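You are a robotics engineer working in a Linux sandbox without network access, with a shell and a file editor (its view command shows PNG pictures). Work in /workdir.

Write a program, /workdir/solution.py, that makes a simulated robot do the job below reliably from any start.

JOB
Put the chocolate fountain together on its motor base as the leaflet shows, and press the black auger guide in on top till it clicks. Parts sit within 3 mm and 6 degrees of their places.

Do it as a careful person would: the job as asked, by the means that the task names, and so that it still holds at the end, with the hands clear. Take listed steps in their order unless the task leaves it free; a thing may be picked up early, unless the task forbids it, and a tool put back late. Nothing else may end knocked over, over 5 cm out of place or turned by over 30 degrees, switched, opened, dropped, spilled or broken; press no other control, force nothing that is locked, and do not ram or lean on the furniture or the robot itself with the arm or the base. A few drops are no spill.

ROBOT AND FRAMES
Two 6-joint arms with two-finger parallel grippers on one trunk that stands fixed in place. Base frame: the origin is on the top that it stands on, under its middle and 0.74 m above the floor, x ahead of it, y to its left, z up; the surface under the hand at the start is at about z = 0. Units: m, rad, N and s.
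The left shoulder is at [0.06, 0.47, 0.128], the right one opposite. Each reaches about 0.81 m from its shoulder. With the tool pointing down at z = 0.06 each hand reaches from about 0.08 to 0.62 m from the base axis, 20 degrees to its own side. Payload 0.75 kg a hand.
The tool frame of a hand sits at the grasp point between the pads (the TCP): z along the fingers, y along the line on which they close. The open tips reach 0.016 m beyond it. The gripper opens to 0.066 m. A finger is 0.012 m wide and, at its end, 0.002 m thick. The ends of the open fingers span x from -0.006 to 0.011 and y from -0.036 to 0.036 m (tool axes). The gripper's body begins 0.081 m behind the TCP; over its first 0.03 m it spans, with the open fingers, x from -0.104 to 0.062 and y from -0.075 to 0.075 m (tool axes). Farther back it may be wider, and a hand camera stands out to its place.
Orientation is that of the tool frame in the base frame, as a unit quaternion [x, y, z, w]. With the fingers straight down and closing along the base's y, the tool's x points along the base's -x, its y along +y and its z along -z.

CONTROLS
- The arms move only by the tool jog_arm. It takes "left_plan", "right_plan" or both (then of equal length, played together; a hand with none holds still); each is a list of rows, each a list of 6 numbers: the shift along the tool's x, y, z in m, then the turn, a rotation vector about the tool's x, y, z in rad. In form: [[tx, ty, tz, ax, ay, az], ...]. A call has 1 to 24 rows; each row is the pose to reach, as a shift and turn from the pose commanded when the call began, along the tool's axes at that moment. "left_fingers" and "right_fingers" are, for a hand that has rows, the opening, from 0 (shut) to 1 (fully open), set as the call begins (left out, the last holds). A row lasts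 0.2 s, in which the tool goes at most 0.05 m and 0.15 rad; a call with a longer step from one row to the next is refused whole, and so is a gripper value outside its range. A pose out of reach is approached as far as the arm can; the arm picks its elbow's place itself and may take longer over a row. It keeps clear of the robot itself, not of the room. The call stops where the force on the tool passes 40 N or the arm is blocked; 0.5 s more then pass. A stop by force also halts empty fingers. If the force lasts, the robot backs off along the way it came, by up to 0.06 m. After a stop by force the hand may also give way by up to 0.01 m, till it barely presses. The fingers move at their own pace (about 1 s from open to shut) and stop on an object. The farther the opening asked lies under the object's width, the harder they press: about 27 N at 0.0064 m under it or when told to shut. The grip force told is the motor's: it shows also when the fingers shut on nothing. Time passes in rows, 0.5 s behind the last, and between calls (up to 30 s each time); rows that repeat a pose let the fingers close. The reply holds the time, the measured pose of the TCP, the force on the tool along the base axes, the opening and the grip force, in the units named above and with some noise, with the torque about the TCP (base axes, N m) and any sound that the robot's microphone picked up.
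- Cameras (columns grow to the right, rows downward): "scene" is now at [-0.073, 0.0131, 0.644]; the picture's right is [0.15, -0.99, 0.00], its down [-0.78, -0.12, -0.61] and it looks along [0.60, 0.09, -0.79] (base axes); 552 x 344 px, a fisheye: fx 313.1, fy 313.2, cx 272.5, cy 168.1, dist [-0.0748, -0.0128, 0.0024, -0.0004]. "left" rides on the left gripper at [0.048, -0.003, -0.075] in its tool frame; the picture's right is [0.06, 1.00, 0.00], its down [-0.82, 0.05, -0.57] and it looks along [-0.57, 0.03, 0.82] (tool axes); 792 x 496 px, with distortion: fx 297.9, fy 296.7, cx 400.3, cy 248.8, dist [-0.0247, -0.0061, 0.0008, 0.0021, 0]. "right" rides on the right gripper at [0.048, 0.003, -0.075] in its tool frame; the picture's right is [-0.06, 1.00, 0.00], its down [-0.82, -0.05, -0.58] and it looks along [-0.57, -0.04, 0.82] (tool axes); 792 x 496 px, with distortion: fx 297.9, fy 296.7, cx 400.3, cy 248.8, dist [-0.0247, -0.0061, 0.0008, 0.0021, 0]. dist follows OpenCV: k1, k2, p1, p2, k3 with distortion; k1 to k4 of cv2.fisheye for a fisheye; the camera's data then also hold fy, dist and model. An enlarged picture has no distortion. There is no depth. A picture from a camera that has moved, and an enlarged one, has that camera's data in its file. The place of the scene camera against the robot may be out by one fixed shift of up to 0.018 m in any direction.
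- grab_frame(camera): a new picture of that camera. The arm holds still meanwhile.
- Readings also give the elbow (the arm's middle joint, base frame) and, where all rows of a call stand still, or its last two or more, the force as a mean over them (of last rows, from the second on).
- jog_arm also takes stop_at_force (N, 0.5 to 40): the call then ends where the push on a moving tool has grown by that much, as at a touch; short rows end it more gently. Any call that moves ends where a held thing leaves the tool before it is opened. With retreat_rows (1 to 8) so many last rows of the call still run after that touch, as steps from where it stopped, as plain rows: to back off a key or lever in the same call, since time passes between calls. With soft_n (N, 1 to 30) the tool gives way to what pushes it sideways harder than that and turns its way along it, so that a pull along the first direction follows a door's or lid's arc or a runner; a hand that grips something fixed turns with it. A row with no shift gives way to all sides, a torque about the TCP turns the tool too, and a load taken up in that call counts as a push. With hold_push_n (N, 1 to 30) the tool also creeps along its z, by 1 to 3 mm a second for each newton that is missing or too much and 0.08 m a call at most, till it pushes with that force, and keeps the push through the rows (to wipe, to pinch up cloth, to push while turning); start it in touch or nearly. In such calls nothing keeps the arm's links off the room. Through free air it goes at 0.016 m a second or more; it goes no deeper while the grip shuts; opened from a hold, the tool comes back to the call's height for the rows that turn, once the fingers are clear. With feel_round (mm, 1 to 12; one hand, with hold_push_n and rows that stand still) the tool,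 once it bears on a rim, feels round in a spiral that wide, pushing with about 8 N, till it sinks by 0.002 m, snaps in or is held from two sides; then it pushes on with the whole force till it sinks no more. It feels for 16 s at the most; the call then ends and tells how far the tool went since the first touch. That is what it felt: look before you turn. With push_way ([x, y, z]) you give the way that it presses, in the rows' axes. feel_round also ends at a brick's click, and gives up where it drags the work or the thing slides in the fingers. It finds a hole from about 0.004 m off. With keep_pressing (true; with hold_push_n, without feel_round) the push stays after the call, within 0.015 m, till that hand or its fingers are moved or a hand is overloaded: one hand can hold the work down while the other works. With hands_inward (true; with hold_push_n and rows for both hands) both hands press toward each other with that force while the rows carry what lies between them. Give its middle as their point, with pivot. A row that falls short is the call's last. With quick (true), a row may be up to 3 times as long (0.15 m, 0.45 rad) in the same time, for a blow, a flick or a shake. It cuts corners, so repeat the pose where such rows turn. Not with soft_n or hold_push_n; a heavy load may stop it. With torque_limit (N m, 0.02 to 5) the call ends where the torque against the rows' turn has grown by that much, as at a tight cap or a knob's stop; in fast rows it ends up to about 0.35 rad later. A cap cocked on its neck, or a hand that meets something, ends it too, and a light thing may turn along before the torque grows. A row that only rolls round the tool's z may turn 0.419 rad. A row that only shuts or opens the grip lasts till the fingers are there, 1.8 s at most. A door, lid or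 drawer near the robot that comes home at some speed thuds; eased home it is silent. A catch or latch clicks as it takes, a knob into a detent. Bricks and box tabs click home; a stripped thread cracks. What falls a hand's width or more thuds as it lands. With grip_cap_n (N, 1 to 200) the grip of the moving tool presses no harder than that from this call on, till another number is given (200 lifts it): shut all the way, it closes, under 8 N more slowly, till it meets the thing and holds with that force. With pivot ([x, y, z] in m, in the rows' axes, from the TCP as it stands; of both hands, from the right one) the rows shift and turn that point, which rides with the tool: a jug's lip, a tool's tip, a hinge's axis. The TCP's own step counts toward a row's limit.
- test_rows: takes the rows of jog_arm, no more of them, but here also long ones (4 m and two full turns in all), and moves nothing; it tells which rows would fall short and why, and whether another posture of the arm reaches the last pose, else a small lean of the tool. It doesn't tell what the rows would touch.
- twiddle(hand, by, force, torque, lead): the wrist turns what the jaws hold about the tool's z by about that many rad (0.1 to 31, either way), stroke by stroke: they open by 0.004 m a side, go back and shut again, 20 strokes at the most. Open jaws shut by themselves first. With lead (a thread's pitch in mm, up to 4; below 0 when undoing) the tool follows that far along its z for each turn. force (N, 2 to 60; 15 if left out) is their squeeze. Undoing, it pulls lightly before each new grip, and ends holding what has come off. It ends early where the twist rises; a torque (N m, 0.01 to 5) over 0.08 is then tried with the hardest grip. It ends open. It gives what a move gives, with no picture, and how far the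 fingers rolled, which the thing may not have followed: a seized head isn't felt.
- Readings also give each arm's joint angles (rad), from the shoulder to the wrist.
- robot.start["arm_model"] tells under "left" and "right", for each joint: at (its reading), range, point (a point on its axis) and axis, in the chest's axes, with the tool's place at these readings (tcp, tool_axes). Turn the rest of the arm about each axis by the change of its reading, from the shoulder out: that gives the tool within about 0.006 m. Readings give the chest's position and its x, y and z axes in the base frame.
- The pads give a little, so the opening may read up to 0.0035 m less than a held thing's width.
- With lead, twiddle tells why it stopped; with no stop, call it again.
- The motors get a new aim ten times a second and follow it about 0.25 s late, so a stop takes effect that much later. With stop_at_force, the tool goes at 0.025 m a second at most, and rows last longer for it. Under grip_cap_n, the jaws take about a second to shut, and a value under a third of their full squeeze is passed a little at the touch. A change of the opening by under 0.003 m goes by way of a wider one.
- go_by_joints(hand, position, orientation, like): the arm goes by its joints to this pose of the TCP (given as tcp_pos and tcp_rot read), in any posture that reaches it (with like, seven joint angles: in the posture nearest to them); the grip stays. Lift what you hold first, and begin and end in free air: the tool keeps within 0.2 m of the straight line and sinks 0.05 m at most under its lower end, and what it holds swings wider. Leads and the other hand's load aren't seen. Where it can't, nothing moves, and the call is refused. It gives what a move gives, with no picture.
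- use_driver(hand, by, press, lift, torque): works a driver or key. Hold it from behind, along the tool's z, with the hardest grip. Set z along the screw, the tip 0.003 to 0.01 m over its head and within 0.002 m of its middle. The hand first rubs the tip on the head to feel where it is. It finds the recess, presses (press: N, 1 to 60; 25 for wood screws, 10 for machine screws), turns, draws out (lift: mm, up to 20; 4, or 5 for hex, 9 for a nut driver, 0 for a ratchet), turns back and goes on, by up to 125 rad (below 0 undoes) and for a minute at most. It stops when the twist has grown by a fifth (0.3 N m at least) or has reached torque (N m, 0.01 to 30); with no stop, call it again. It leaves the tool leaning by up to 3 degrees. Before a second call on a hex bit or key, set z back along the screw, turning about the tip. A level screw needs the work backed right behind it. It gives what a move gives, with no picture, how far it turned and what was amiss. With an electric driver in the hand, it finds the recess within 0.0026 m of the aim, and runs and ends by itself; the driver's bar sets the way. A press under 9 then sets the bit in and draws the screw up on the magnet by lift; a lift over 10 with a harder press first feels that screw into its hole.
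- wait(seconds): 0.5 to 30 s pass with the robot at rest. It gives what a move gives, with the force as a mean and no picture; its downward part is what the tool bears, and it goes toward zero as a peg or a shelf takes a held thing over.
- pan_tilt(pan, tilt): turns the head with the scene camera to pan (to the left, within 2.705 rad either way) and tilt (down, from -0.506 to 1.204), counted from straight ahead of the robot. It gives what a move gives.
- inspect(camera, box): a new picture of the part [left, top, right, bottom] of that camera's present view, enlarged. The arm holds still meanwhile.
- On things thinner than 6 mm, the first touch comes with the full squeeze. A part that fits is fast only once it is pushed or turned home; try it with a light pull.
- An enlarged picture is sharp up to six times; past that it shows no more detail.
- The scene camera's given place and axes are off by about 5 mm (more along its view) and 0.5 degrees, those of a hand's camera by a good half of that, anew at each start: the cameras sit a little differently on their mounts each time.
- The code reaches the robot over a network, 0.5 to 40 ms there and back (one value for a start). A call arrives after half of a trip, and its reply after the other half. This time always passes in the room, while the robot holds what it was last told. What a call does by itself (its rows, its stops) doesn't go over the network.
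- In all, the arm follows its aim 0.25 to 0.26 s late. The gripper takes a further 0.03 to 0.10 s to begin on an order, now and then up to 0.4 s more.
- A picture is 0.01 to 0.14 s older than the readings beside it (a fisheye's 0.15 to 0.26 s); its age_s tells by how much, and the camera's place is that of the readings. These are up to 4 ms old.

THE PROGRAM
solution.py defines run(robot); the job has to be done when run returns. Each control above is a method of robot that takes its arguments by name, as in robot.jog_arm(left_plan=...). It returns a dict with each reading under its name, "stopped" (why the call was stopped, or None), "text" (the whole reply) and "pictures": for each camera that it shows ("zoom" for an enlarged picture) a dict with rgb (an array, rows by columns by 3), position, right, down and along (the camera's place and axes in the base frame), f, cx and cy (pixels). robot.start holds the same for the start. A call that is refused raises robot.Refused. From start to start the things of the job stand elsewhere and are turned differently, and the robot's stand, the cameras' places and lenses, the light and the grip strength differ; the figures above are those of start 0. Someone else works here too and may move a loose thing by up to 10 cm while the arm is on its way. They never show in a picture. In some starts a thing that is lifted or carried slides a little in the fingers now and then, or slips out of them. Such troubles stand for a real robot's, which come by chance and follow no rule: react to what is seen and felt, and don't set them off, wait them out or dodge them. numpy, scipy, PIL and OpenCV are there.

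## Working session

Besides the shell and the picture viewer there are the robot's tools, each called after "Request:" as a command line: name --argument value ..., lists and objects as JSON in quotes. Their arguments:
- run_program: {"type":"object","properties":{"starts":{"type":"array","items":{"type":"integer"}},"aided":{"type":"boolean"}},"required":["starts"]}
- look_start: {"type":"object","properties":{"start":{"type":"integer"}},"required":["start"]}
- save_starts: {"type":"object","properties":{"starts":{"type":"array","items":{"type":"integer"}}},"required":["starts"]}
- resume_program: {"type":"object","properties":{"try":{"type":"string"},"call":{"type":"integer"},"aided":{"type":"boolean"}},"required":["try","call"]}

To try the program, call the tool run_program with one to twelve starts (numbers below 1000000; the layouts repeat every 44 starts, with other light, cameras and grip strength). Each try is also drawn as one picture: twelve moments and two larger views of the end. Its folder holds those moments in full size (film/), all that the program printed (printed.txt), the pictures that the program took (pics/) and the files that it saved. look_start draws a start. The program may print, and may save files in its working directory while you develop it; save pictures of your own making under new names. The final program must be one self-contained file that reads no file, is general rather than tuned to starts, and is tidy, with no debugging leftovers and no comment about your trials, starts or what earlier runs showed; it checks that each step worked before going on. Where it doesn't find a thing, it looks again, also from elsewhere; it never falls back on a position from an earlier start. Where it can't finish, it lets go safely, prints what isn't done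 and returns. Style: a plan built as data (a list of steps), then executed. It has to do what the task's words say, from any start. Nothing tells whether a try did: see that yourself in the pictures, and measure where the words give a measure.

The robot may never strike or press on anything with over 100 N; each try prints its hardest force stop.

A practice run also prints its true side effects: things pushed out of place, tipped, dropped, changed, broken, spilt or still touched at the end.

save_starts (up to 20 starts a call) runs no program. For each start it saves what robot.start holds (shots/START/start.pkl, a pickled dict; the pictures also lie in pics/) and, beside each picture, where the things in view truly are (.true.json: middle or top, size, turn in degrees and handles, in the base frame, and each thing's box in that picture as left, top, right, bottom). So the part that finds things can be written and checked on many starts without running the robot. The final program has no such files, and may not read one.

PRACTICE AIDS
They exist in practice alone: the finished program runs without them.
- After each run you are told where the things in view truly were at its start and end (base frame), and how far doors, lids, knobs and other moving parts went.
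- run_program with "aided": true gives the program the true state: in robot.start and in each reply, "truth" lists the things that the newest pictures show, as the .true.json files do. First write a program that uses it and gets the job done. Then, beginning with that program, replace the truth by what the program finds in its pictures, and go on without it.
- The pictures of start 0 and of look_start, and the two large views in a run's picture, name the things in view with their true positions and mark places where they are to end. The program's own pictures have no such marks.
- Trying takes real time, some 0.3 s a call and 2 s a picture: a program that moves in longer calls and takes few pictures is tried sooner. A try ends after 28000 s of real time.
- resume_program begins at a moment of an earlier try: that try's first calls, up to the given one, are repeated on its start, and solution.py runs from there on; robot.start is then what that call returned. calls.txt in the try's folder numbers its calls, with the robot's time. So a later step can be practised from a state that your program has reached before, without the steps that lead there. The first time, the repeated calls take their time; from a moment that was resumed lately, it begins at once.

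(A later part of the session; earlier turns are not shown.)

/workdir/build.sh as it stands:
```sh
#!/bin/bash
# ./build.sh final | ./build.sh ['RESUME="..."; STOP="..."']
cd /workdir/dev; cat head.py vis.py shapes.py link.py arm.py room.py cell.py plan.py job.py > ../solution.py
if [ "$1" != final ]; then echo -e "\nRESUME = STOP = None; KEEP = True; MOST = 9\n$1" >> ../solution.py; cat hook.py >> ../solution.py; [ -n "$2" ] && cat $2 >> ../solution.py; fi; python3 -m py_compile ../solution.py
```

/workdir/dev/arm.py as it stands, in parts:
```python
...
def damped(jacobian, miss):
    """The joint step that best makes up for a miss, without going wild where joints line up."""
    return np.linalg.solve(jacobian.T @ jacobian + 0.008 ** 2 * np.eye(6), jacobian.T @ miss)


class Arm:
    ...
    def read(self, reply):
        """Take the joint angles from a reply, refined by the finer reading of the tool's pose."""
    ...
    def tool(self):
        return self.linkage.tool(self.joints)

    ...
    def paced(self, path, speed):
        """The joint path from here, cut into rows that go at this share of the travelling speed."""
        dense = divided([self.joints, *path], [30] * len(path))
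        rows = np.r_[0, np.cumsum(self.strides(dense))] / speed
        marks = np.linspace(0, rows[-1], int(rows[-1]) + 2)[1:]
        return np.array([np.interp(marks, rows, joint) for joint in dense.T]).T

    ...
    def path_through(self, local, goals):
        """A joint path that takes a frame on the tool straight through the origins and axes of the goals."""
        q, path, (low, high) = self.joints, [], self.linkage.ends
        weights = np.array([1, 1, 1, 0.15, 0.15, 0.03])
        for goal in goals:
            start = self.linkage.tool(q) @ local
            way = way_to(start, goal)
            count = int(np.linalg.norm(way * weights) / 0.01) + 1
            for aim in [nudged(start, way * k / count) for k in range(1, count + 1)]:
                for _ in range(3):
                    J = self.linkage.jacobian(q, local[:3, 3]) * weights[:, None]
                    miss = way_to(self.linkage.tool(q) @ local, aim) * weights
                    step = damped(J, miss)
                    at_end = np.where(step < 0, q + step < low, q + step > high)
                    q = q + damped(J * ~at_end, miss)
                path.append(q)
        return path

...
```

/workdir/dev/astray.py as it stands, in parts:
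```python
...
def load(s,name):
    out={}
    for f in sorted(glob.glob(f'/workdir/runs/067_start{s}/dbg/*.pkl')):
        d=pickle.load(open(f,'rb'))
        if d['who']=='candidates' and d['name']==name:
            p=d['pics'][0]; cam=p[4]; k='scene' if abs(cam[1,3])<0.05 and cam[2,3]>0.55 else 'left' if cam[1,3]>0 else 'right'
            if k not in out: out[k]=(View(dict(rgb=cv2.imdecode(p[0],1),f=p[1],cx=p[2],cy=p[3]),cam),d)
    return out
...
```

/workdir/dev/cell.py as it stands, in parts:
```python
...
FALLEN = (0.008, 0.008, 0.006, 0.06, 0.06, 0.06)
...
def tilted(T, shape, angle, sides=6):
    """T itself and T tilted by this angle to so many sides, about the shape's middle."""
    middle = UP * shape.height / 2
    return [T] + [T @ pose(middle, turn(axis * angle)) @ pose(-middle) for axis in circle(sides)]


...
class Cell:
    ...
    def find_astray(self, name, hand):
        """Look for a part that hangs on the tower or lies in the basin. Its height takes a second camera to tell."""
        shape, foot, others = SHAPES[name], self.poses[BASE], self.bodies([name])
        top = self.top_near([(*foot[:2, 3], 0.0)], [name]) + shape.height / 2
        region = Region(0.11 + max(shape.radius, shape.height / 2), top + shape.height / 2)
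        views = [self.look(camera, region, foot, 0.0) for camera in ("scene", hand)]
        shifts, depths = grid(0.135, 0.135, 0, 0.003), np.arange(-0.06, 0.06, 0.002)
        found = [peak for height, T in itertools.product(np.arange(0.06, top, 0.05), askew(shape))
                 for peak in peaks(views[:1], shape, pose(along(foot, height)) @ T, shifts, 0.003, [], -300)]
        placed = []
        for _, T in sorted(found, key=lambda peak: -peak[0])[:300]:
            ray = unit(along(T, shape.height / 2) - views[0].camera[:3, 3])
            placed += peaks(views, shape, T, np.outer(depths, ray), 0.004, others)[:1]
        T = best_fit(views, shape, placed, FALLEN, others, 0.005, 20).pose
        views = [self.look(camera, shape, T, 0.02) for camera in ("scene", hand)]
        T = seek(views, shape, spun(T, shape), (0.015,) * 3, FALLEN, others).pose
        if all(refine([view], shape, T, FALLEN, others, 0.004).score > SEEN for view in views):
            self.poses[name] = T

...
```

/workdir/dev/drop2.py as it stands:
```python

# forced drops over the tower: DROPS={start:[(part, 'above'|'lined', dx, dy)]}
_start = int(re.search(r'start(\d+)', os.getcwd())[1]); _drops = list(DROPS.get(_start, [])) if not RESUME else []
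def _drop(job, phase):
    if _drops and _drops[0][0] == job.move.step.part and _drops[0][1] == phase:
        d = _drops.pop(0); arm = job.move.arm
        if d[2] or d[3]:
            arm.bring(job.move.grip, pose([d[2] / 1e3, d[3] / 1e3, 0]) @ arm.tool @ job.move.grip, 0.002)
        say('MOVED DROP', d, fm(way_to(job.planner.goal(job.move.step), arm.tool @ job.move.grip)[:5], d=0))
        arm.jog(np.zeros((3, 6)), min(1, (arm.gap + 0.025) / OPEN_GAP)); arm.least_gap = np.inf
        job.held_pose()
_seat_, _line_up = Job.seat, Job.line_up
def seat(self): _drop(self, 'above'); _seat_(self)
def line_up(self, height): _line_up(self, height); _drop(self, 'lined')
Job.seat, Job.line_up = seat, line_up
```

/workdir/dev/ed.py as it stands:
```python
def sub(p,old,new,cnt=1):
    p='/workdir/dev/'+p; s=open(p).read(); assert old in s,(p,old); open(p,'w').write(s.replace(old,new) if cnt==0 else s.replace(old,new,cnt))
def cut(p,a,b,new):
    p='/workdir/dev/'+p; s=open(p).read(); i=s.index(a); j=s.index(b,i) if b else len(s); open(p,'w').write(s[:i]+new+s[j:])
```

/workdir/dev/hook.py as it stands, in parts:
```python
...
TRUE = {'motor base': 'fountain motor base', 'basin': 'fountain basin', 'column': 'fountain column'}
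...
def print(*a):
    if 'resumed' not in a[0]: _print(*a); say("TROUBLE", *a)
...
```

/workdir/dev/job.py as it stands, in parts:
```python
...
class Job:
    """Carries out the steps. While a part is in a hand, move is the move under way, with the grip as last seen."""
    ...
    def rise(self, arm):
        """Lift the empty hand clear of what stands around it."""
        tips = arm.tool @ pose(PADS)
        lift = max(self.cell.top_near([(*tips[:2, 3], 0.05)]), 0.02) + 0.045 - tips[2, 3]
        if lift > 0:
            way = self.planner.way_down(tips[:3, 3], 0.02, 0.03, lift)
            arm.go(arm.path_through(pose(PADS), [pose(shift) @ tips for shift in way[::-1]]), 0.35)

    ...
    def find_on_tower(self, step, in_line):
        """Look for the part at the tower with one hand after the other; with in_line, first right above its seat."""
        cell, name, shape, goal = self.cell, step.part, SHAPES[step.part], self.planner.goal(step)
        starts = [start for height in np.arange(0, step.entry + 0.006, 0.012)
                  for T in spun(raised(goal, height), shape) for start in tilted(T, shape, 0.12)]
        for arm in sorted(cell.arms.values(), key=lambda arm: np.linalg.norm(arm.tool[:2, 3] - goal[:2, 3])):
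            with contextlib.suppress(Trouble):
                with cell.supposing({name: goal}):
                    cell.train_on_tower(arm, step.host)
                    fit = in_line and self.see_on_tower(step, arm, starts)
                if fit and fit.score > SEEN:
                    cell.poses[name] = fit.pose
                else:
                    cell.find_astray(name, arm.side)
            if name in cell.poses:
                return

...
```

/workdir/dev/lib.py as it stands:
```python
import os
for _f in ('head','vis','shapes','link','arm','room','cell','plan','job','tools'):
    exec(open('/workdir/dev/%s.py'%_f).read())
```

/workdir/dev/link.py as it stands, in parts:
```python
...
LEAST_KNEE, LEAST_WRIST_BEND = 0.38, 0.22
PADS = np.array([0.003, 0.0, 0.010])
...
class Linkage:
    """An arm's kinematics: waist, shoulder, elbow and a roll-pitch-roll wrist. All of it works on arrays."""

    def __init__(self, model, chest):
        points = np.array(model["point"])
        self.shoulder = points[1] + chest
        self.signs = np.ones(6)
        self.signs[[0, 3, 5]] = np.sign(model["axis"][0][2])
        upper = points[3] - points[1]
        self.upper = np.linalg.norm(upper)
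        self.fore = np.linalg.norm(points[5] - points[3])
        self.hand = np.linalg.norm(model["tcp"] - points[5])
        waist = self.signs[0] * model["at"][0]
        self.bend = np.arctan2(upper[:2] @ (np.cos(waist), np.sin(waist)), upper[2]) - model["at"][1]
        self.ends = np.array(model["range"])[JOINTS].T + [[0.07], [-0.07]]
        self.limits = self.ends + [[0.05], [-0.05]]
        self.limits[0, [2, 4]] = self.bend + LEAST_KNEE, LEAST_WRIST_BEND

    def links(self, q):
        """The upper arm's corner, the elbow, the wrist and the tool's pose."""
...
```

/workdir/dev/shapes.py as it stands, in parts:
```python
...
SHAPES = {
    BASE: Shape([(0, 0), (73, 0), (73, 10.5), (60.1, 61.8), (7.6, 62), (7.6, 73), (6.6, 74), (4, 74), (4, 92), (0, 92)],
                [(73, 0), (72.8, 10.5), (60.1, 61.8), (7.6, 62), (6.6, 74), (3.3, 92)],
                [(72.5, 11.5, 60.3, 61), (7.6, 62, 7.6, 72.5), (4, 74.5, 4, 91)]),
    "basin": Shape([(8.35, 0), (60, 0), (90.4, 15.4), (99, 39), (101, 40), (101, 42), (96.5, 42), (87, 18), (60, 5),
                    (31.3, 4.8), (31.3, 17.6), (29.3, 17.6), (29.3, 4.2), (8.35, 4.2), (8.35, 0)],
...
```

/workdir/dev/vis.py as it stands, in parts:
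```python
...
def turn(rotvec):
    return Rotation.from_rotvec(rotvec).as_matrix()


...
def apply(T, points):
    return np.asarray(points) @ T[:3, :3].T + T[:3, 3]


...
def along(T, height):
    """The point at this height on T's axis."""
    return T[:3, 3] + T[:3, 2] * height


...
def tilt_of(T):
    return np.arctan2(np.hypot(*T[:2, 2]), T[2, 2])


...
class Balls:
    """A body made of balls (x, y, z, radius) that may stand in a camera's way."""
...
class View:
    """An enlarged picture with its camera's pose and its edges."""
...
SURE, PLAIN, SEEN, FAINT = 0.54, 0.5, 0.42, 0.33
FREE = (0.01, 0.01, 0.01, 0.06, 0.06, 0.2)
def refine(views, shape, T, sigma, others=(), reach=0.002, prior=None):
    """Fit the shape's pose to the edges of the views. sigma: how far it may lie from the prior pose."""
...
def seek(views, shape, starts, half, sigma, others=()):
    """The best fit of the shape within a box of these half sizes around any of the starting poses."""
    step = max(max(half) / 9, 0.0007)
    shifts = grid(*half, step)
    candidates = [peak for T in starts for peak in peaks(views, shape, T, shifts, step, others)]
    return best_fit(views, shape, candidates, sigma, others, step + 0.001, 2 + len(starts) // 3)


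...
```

Request:
resume_program --try "067_start33" --call 466 --aided true

```text
start 33: the program ran to its end; ended at 616 s after 50 calls; force stops 0; side effects: none; picture: runs/073_start33/film.png
truly, at the start (base frame, m): fountain motor base middle [0.176, 0.098, 0.046], turned 175.0 degrees; fountain basin middle [0.39, 0.39, 0.021], turned -90.0 degrees; auger middle [0.199, 0.383, 0.083], turned -60.0 degrees; fountain column middle [0.124, 0.23, 0.074], turned 167.0 degrees; large tier middle [0.41, -0.128, 0.017], turned -94.0 degrees; medium tier middle [0.435, 0.039, 0.017], turned -95.0 degrees; small tier middle [0.195, -0.172, 0.017], turned 52.0 degrees; crown middle [0.319, 0.144, 0.011], turned -168.0 degrees; auger guide middle [0.293, 0.018, 0.017], turned -155.0 degrees; purple tea tin middle [0.345, -0.29, 0.03], turned -65.0 degrees; auger stand middle [0.199, 0.383, 0.015], turned -60.0 degrees; green tea tin middle [0.435, -0.29, 0.03], turned -92.0 degrees; leaflet middle [0.619, 0.16, 0.133], turned -90.0 degrees; red tea tin middle [0.345, -0.375, 0.03], turned -74.0 degrees; tea scoop middle [0.245, -0.38, 0.009], turned -90.0 degrees; yellow tea tin middle [0.435, -0.375, 0.03], turned -101.0 degrees
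truly, at the end (base frame, m): fountain motor base middle [0.176, 0.098, 0.046], turned 175.0 degrees; fountain basin middle [0.176, 0.098, 0.083], turned -112.0 degrees; auger middle [0.177, 0.098, 0.145], turned -94.0 degrees; fountain column middle [0.177, 0.098, 0.14], turned -71.0 degrees; large tier middle [0.176, 0.098, 0.124], turned -57.0 degrees; medium tier middle [0.177, 0.098, 0.15], turned -115.0 degrees; small tier middle [0.177, 0.098, 0.176], turned 13.0 degrees; crown middle [0.077, 0.046, 0.011], turned 86.0 degrees; auger guide middle [0.293, 0.018, 0.017], turned -155.0 degrees; red tea tin middle [0.345, -0.375, 0.03], turned -74.0 degrees; purple tea tin middle [0.345, -0.29, 0.03], turned -65.0 degrees; auger stand middle [0.199, 0.383, 0.015], turned -60.0 degrees; tea scoop middle [0.245, -0.38, 0.009], turned -90.0 degrees; blue tea tin middle [0.345, -0.46, 0.03], turned -83.0 degrees; yellow tea tin middle [0.435, -0.375, 0.03], turned -101.0 degrees; green tea tin middle [0.435, -0.29, 0.03], turned -92.0 degrees
Trouble: the left arm didn't get there: it fell short.
Trouble: the crown is out of reach.
Trouble: the crown is out of reach.
```

```bash
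cd /workdir; for r in 070_start31 071_start35 072_start38 073_start33; do echo == $r; grep "astray .* \(True\|False\)\| move \|TROUBLE\|TEXT\|STOPPED\|rise" runs/$r/dbg.txt | grep -v "sank and" | cut -c1-200; done
```

```text
== 070_start31
c56   left rise miss [-1.3 -1.6 -4.0 -1.0 9.2] F [0.4 -0.8 -4.3] gap [65.9]
c76 MOVED astray basin left True 0.56 n1142 0.77 n684 0.42 n210 [317 18 71] 32 true [0.319, 0.019, 0.069] 30 9s
c134 move basin 0.60 right [1.06 0.24 1.48 0.15 0.79 0.79] [1.20 0.63 0.96 0.01 1.12 -0.02] [0 0 128] lean 24
c194   right rise miss [1.3 1.0 -5.9 -9.7 -1.3] F [0.2 -0.1 -4.0] gap [65.9]
== 071_start35
c97   left rise miss [-0.2 1.2 -2.3 6.6 0.9] F [-0.7 0.4 -4.0] gap [66.1]
c120 MOVED astray basin right False 0.63 n882 0.72 n641 0.42 n241 [274 309 52] 29 true [0.277, 0.31, 0.05] 29 9s
c178 TROUBLE Trouble: the basin isn't to be seen.
c202 MOVED astray basin right True 0.64 n881 0.72 n641 0.45 n239 [274 309 52] 29 true [0.277, 0.31, 0.05] 29 8s
c206 move basin 0.22 left [-0.29 -0.28 1.93 -0.50 1.61 -0.39] [-1.04 -0.08 1.95 -0.00 1.27 -0.00] [0 0 183] lean 0
c252   left rise miss [0.4 1.0 -2.8 12.8 0.3] F [-0.3 0.8 -3.5] gap [66.1]
== 072_start38
c429   left rise miss [0.5 -3.0 3.4 -3.2 1.3] F [-5.4 6.7 -5.4] gap [66.0]
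c443 MOVED astray crown left False 0.47 n85 0.57 n21 0.00 n0 [253 31 -1] 56 true [0.316, 0.024, 0.219] 28 11s
c453 MOVED astray crown right False 0.25 n803 0.28 n797 0.29 n475 [367 -71 201] 18 true [0.316, 0.024, 0.219] 28 14s
c480 move crown 5.68 left [-1.75 -0.13 2.46 -0.50 1.49 -0.31] [-1.29 0.97 0.68 -0.02 0.62 0.03] [0 0 72] lean 116
c486 TROUBLE Trouble: the crown isn't where it was.
c559 TROUBLE Trouble: the crown isn't to be seen.
c575 MOVED astray crown left False 0.33 n679 0.45 n413 0.15 n256 [419 -80 157] 63 true [0.316, 0.024, 0.219] 28 12s
c585 MOVED astray crown right False 0.26 n800 0.28 n796 0.29 n472 [371 -72 198] 19 true [0.316, 0.024, 0.219] 28 13s
c616 move crown 2.72 left [-2.69 -0.55 2.54 0.18 1.25 -0.58] [-0.96 0.50 0.68 -0.24 1.80 -2.22] [0 0 65] lean -16
c618 TEXT left hand out of reach, approached as far as the arm can: row 3 (row 3: the arm would meet the robot's body; short by 0.018 m and 0.0 rad)
c619 TROUBLE Trouble: the left arm didn't get there: it fell short.
== 073_start33
c470 TEXT left hand out of reach, approached as far as the arm can: row 23 (row 23: joint 6 at its end (1 is at the shoulder); short by 0.003 m and 0.052 rad)
c471 TROUBLE Trouble: the left arm didn't get there: it fell short.
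c473   left rise miss [0.4 -0.8 1.2 -3.8 -1.3] F [-3.2 6.2 -6.0] gap [65.9]
c489 MOVED astray crown left False 0.27 n526 0.29 n527 0.35 n472 [69 48 42] 36 true [0.077, 0.046, 0.011] 180 13s
c499 MOVED astray crown right False 0.27 n1011 0.28 n1012 0.39 n466 [79 52 -5] 8 true [0.077, 0.046, 0.011] 180 14s
c508 TROUBLE Trouble: the crown is out of reach.
c516 TROUBLE Trouble: the crown is out of reach.
```

```bash
cd /workdir/dev && cat > /tmp/e.py <<'EOF'
exec(open('ed.py').read())
sub('arm.py', '''                    q = q + damped(J * ~at_end, miss)
''', '''                    q = q + (damped(J[:3] * ~at_end, miss[:3]) if at_end.any() else step)
''')
sub('arm.py', '''through the origins and axes of the goals."""''', '''through the origins and axes of the goals.

        Where a joint comes to its end, the frame keeps to the line and is left to turn."""''')
sub('cell.py', '''        if all(refine([view], shape, T, FALLEN, others, 0.004).score > SEEN for view in views):
''', '''        scores = [refine([view], shape, T, FALLEN, others, 0.004).score for view in views]
        if min(scores) > FAINT and max(scores) > PLAIN:
''')
sub('job.py', '''        starts = [start for height in np.arange(0, step.entry + 0.006, 0.012)
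                  for T in spun(raised(goal, height), shape) for start in tilted(T, shape, 0.12)]
''', '''        tilts = [(0.12, 6)] + [(0.3, 10), (0.5, 16)] * int(shape.height < 0.1)
        starts = [start for height, tilt in itertools.product(np.arange(0, step.entry + 0.006, 0.012), tilts)
                  for T in spun(raised(goal, height), shape) for start in tilted(T, shape, *tilt)]
''')
EOF
python /tmp/e.py && cat > t11.py <<'EOF'
exec(open('/workdir/dev/lib.py').read())
import time
def job_of(run,n):
    st=pickle.load(open(f'/workdir/runs/{run}/state_{n}.pkl','rb'))
    class R: start=st['start']
    j=Job(R); j.cell.__dict__.update(st['cell'])
    for h,a in j.cell.arms.items(): a.linkage.shoulder=st['arms'][h].pop('shoulder'); a.__dict__.update(st['arms'][h])
    return j
if __name__=='__main__':
  for run,n in (('067_start33',466),('067_start36',176)):
    j=job_of(run,n); a=j.cell.arms['left']; print(a.joints,a.linkage.ends)
    def go(path,speed):
        print(len(a.paced(path,speed)),'rows'); [print(q, apply(a.linkage.tool(q),PADS)) for q in path[::2]+path[-1:]]
    a.go=go; j.rise(a)
  # in-line search on saved views
  for f in sorted(glob.glob('/workdir/runs/0[5-7]*/dbg/*.pkl')):
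    if not any(k in f for k in ('067_','072_','073_')): continue
    d=pickle.load(open(f,'rb'))
    if d['who']!='see_on_tower' or len(d['starts'])<3 or SHAPES[d['name']].height>0.1: continue
    shape=SHAPES[d['name']]; views=[View(dict(rgb=cv2.imdecode(p[0],1),f=p[1],cx=p[2],cy=p[3]),p[4]) for p in d['pics']]
    others=[(SHAPES[o] if isinstance(o,str) else Balls(o),T) for o,T in d['others']]
    starts=[s for T in d['starts'][::7] for t in [(0.12,6),(0.3,10),(0.5,16)] for s in tilted(T,shape,*t)]; t=time.time()
    fit=seek(views,shape,starts,(0.007,)*3,FREE,others); tr=d['truth'][TRUE.get(d['name'],d['name'])]
    print(f[14:],d['name'],'old %.2f new %.2f'%(d['score'],fit.score),along(fit.pose,shape.height/2),'%.0f'%np.degrees(tilt_of(fit.pose)),tr['centre'],tr['tilt'],'%.0fs'%(time.time()-t))
EOF
python t11.py
```

```text
[-1.155   0.3189  0.9858 -0.1831  2.0636 -0.7081] [[-2.9843 -1.7451  0.1049 -2.9843 -1.7626 -2.9843]
 [ 2.9843  1.1517  3.0367  2.9843  2.1291  2.9843]]
6 rows
[-1.155   0.3303  0.9384 -0.1868  2.099  -0.7165] [0.1772 0.1003 0.2812]
[-1.1536  0.3077  0.9036 -0.1901  2.099  -0.7167] [0.1772 0.1003 0.2984]
[-1.152   0.2881  0.8648 -0.1934  2.099  -0.7169] [0.1772 0.1003 0.3157]
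[-1.1512  0.2794  0.8439 -0.1952  2.099  -0.7171] [0.1772 0.1003 0.3243]
[-0.8502  0.3555  0.6757  0.0113  1.5679 -0.0262] [[-2.9843 -1.7451  0.1049 -2.9843 -1.7626 -2.9843]
 [ 2.9843  1.1517  3.0367  2.9843  2.1291  2.9843]]
15 rows
[-0.8502  0.3937  0.5768  0.0113  1.6286 -0.0253] [0.4041 0.0809 0.3705]
[-0.85    0.562   0.1935  0.011   1.8371 -0.0203] [0.4038 0.0813 0.388 ]
[-0.8493  0.5155  0.2342  0.0091  1.7731 -0.0103] [0.4041 0.0809 0.4066]
[-0.8494  0.491   0.2342  0.0091  1.7312 -0.0103] [0.4041 0.0809 0.4247]
[-0.8494  0.4792  0.2342  0.0091  1.7094 -0.0103] [0.4041 0.0809 0.4337]
067_start30/dbg/051.pkl basin old 0.51 new 0.51 [0.3346 0.009  0.0847] 1 [0.344, 0.015, 0.083] 0 9s
067_start30/dbg/196.pkl large tier old 0.70 new 0.70 [0.3363 0.0089 0.1235] 0 [0.344, 0.015, 0.124] 0 9s
067_start31/dbg/051.pkl basin old 0.12 new 0.13 [0.283  0.0934 0.1092] 29 [0.327, 0.009, 0.063] 28 8s
067_start31/dbg/093.pkl basin old 0.12 new 0.13 [0.2785 0.0911 0.1183] 29 [0.327, 0.009, 0.063] 28 7s
067_start31/dbg/130.pkl basin old 0.11 new 0.13 [0.2863 0.0954 0.0994] 29 [0.327, 0.009, 0.063] 28 8s
067_start31/dbg/170.pkl basin old 0.11 new 0.17 [0.2801 0.0966 0.1244] 28 [0.327, 0.009, 0.063] 28 8s
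067_start32/dbg/056.pkl basin old 0.55 new 0.55 [ 0.2987 -0.0148  0.0826] 0 [0.298, -0.011, 0.083] 0 8s
067_start33/dbg/058.pkl basin old 0.43 new 0.43 [0.1708 0.1048 0.094 ] 8 [0.169, 0.099, 0.093] 11 6s
067_start33/dbg/160.pkl medium tier old 0.78 new 0.78 [0.177  0.1032 0.1497] 0 [0.177, 0.098, 0.15] 0 7s
067_start36/dbg/056.pkl basin old 0.51 new 0.51 [0.402  0.0804 0.0828] 1 [0.403, 0.073, 0.083] 0 7s
067_start38/dbg/161.pkl crown old 0.20 new 0.63 [0.3097 0.0229 0.2188] 28 [0.316, 0.024, 0.219] 28 4s
067_start38/dbg/233.pkl crown old 0.22 new 0.62 [0.3097 0.023  0.2188] 28 [0.316, 0.024, 0.219] 28 4s
067_start39/dbg/052.pkl basin old 0.11 new 0.13 [0.321  0.0337 0.101 ] 29 [0.435, 0.042, 0.053] 31 6s
067_start39/dbg/099.pkl basin old 0.11 new 0.13 [0.3247 0.0392 0.0904] 29 [0.435, 0.042, 0.053] 31 7s
067_start39/dbg/145.pkl basin old 0.11 new 0.13 [0.3243 0.0351 0.1242] 17 [0.435, 0.042, 0.053] 31 7s
067_start39/dbg/194.pkl basin old 0.12 new 0.14 [0.3255 0.0301 0.1255] 17 [0.435, 0.042, 0.053] 31 6s
067_start40/dbg/147.pkl small tier old 0.76 new 0.76 [0.3585 0.1389 0.1756] 0 [0.352, 0.14, 0.176] 0 6s
067_start40/dbg/179.pkl auger guide old 0.68 new 0.67 [0.3582 0.1381 0.225 ] 0 [0.352, 0.14, 0.224] 0 3s
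072_start38/dbg/161.pkl crown old 0.20 new 0.63 [0.3097 0.0229 0.2188] 28 [0.316, 0.024, 0.219] 28 4s
072_start38/dbg/165.pkl crown old 0.17 new 0.61 [0.3098 0.0229 0.2186] 28 [0.316, 0.024, 0.219] 28 3s
072_start38/dbg/233.pkl crown old 0.23 new 0.61 [0.3097 0.0229 0.2188] 28 [0.316, 0.024, 0.219] 28 3s
072_start38/dbg/237.pkl crown old 0.16 new 0.61 [0.3098 0.0229 0.2186] 28 [0.316, 0.024, 0.219] 28 4s
073_start33/dbg/192.pkl crown old 0.19 new 0.19 [0.1763 0.0996 0.2063] 28 [0.077, 0.046, 0.011] 180 4s
073_start33/dbg/196.pkl crown old 0.18 new 0.18 [0.1734 0.1004 0.2059] 16 [0.077, 0.046, 0.011] 180 3s
```

```bash
cd /workdir/dev && cat > /tmp/e.py <<'EOF'
exec(open('ed.py').read())
sub('link.py', '''        self.limits = self.ends + [[0.05], [-0.05]]
        self.limits[0, [2, 4]] = self.bend + LEAST_KNEE, LEAST_WRIST_BEND
''', '''        self.limits = self.ends + [[0.05], [-0.05]]
        self.limits[0, [2, 4]] = self.bend + LEAST_KNEE, LEAST_WRIST_BEND
        self.ends[0, 2] = self.limits[0, 2] - 0.13
''')
sub('link.py', '''All of it works on arrays."""''', '''All of it works on arrays.

    limits: the joint angles within which moves are planned. ends: those that no correction may pass."""''')
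EOF
python /tmp/e.py && sed -i 's/^  for f in sorted(glob.glob(.\/workdir\/runs\/0\[5-7\]/  for f in [] and sorted(glob.glob("\/workdir\/runs\/0[5-7]/; s/dbg\/\*.pkl.)):/dbg\/*.pkl")):/' t11.py && python t11.py | tail -7; cd ..; ./build.sh 'MOST=3; KEEP=False; A,L="above","lined"; DROPS={30:[("small tier",A,0,12)],31:[("basin",L,0,0),("large tier",A,0,-25)],32:[("auger guide",L,0,5)],33:[("auger",A,0,30)],35:[("medium tier",L,8,0)],36:[("large tier",L,-8,0)],37:[("auger",L,4,0)],38:[("crown",L,4,0)],39:[("column",A,0,45)],40:[("basin",A,-12,0)]}' drop2.py && echo ok
```

```text
 [ 2.9843  1.1517  3.0367  2.9843  2.1291  2.9843]]
14 rows
[-0.8502  0.3937  0.5768  0.0113  1.6286 -0.0253] [0.4041 0.0809 0.3705]
[-0.8502  0.4344  0.4461  0.0114  1.685  -0.0241] [0.4041 0.0809 0.3886]
[-0.8503  0.4088  0.4461  0.0115  1.6452 -0.0241] [0.4041 0.0809 0.4066]
[-0.8503  0.3846  0.4461  0.0116  1.6032 -0.0241] [0.4041 0.0809 0.4247]
[-0.9207  0.3746  0.4461  0.1866  1.6032 -0.0392] [0.4014 0.0838 0.4325]
ok
```

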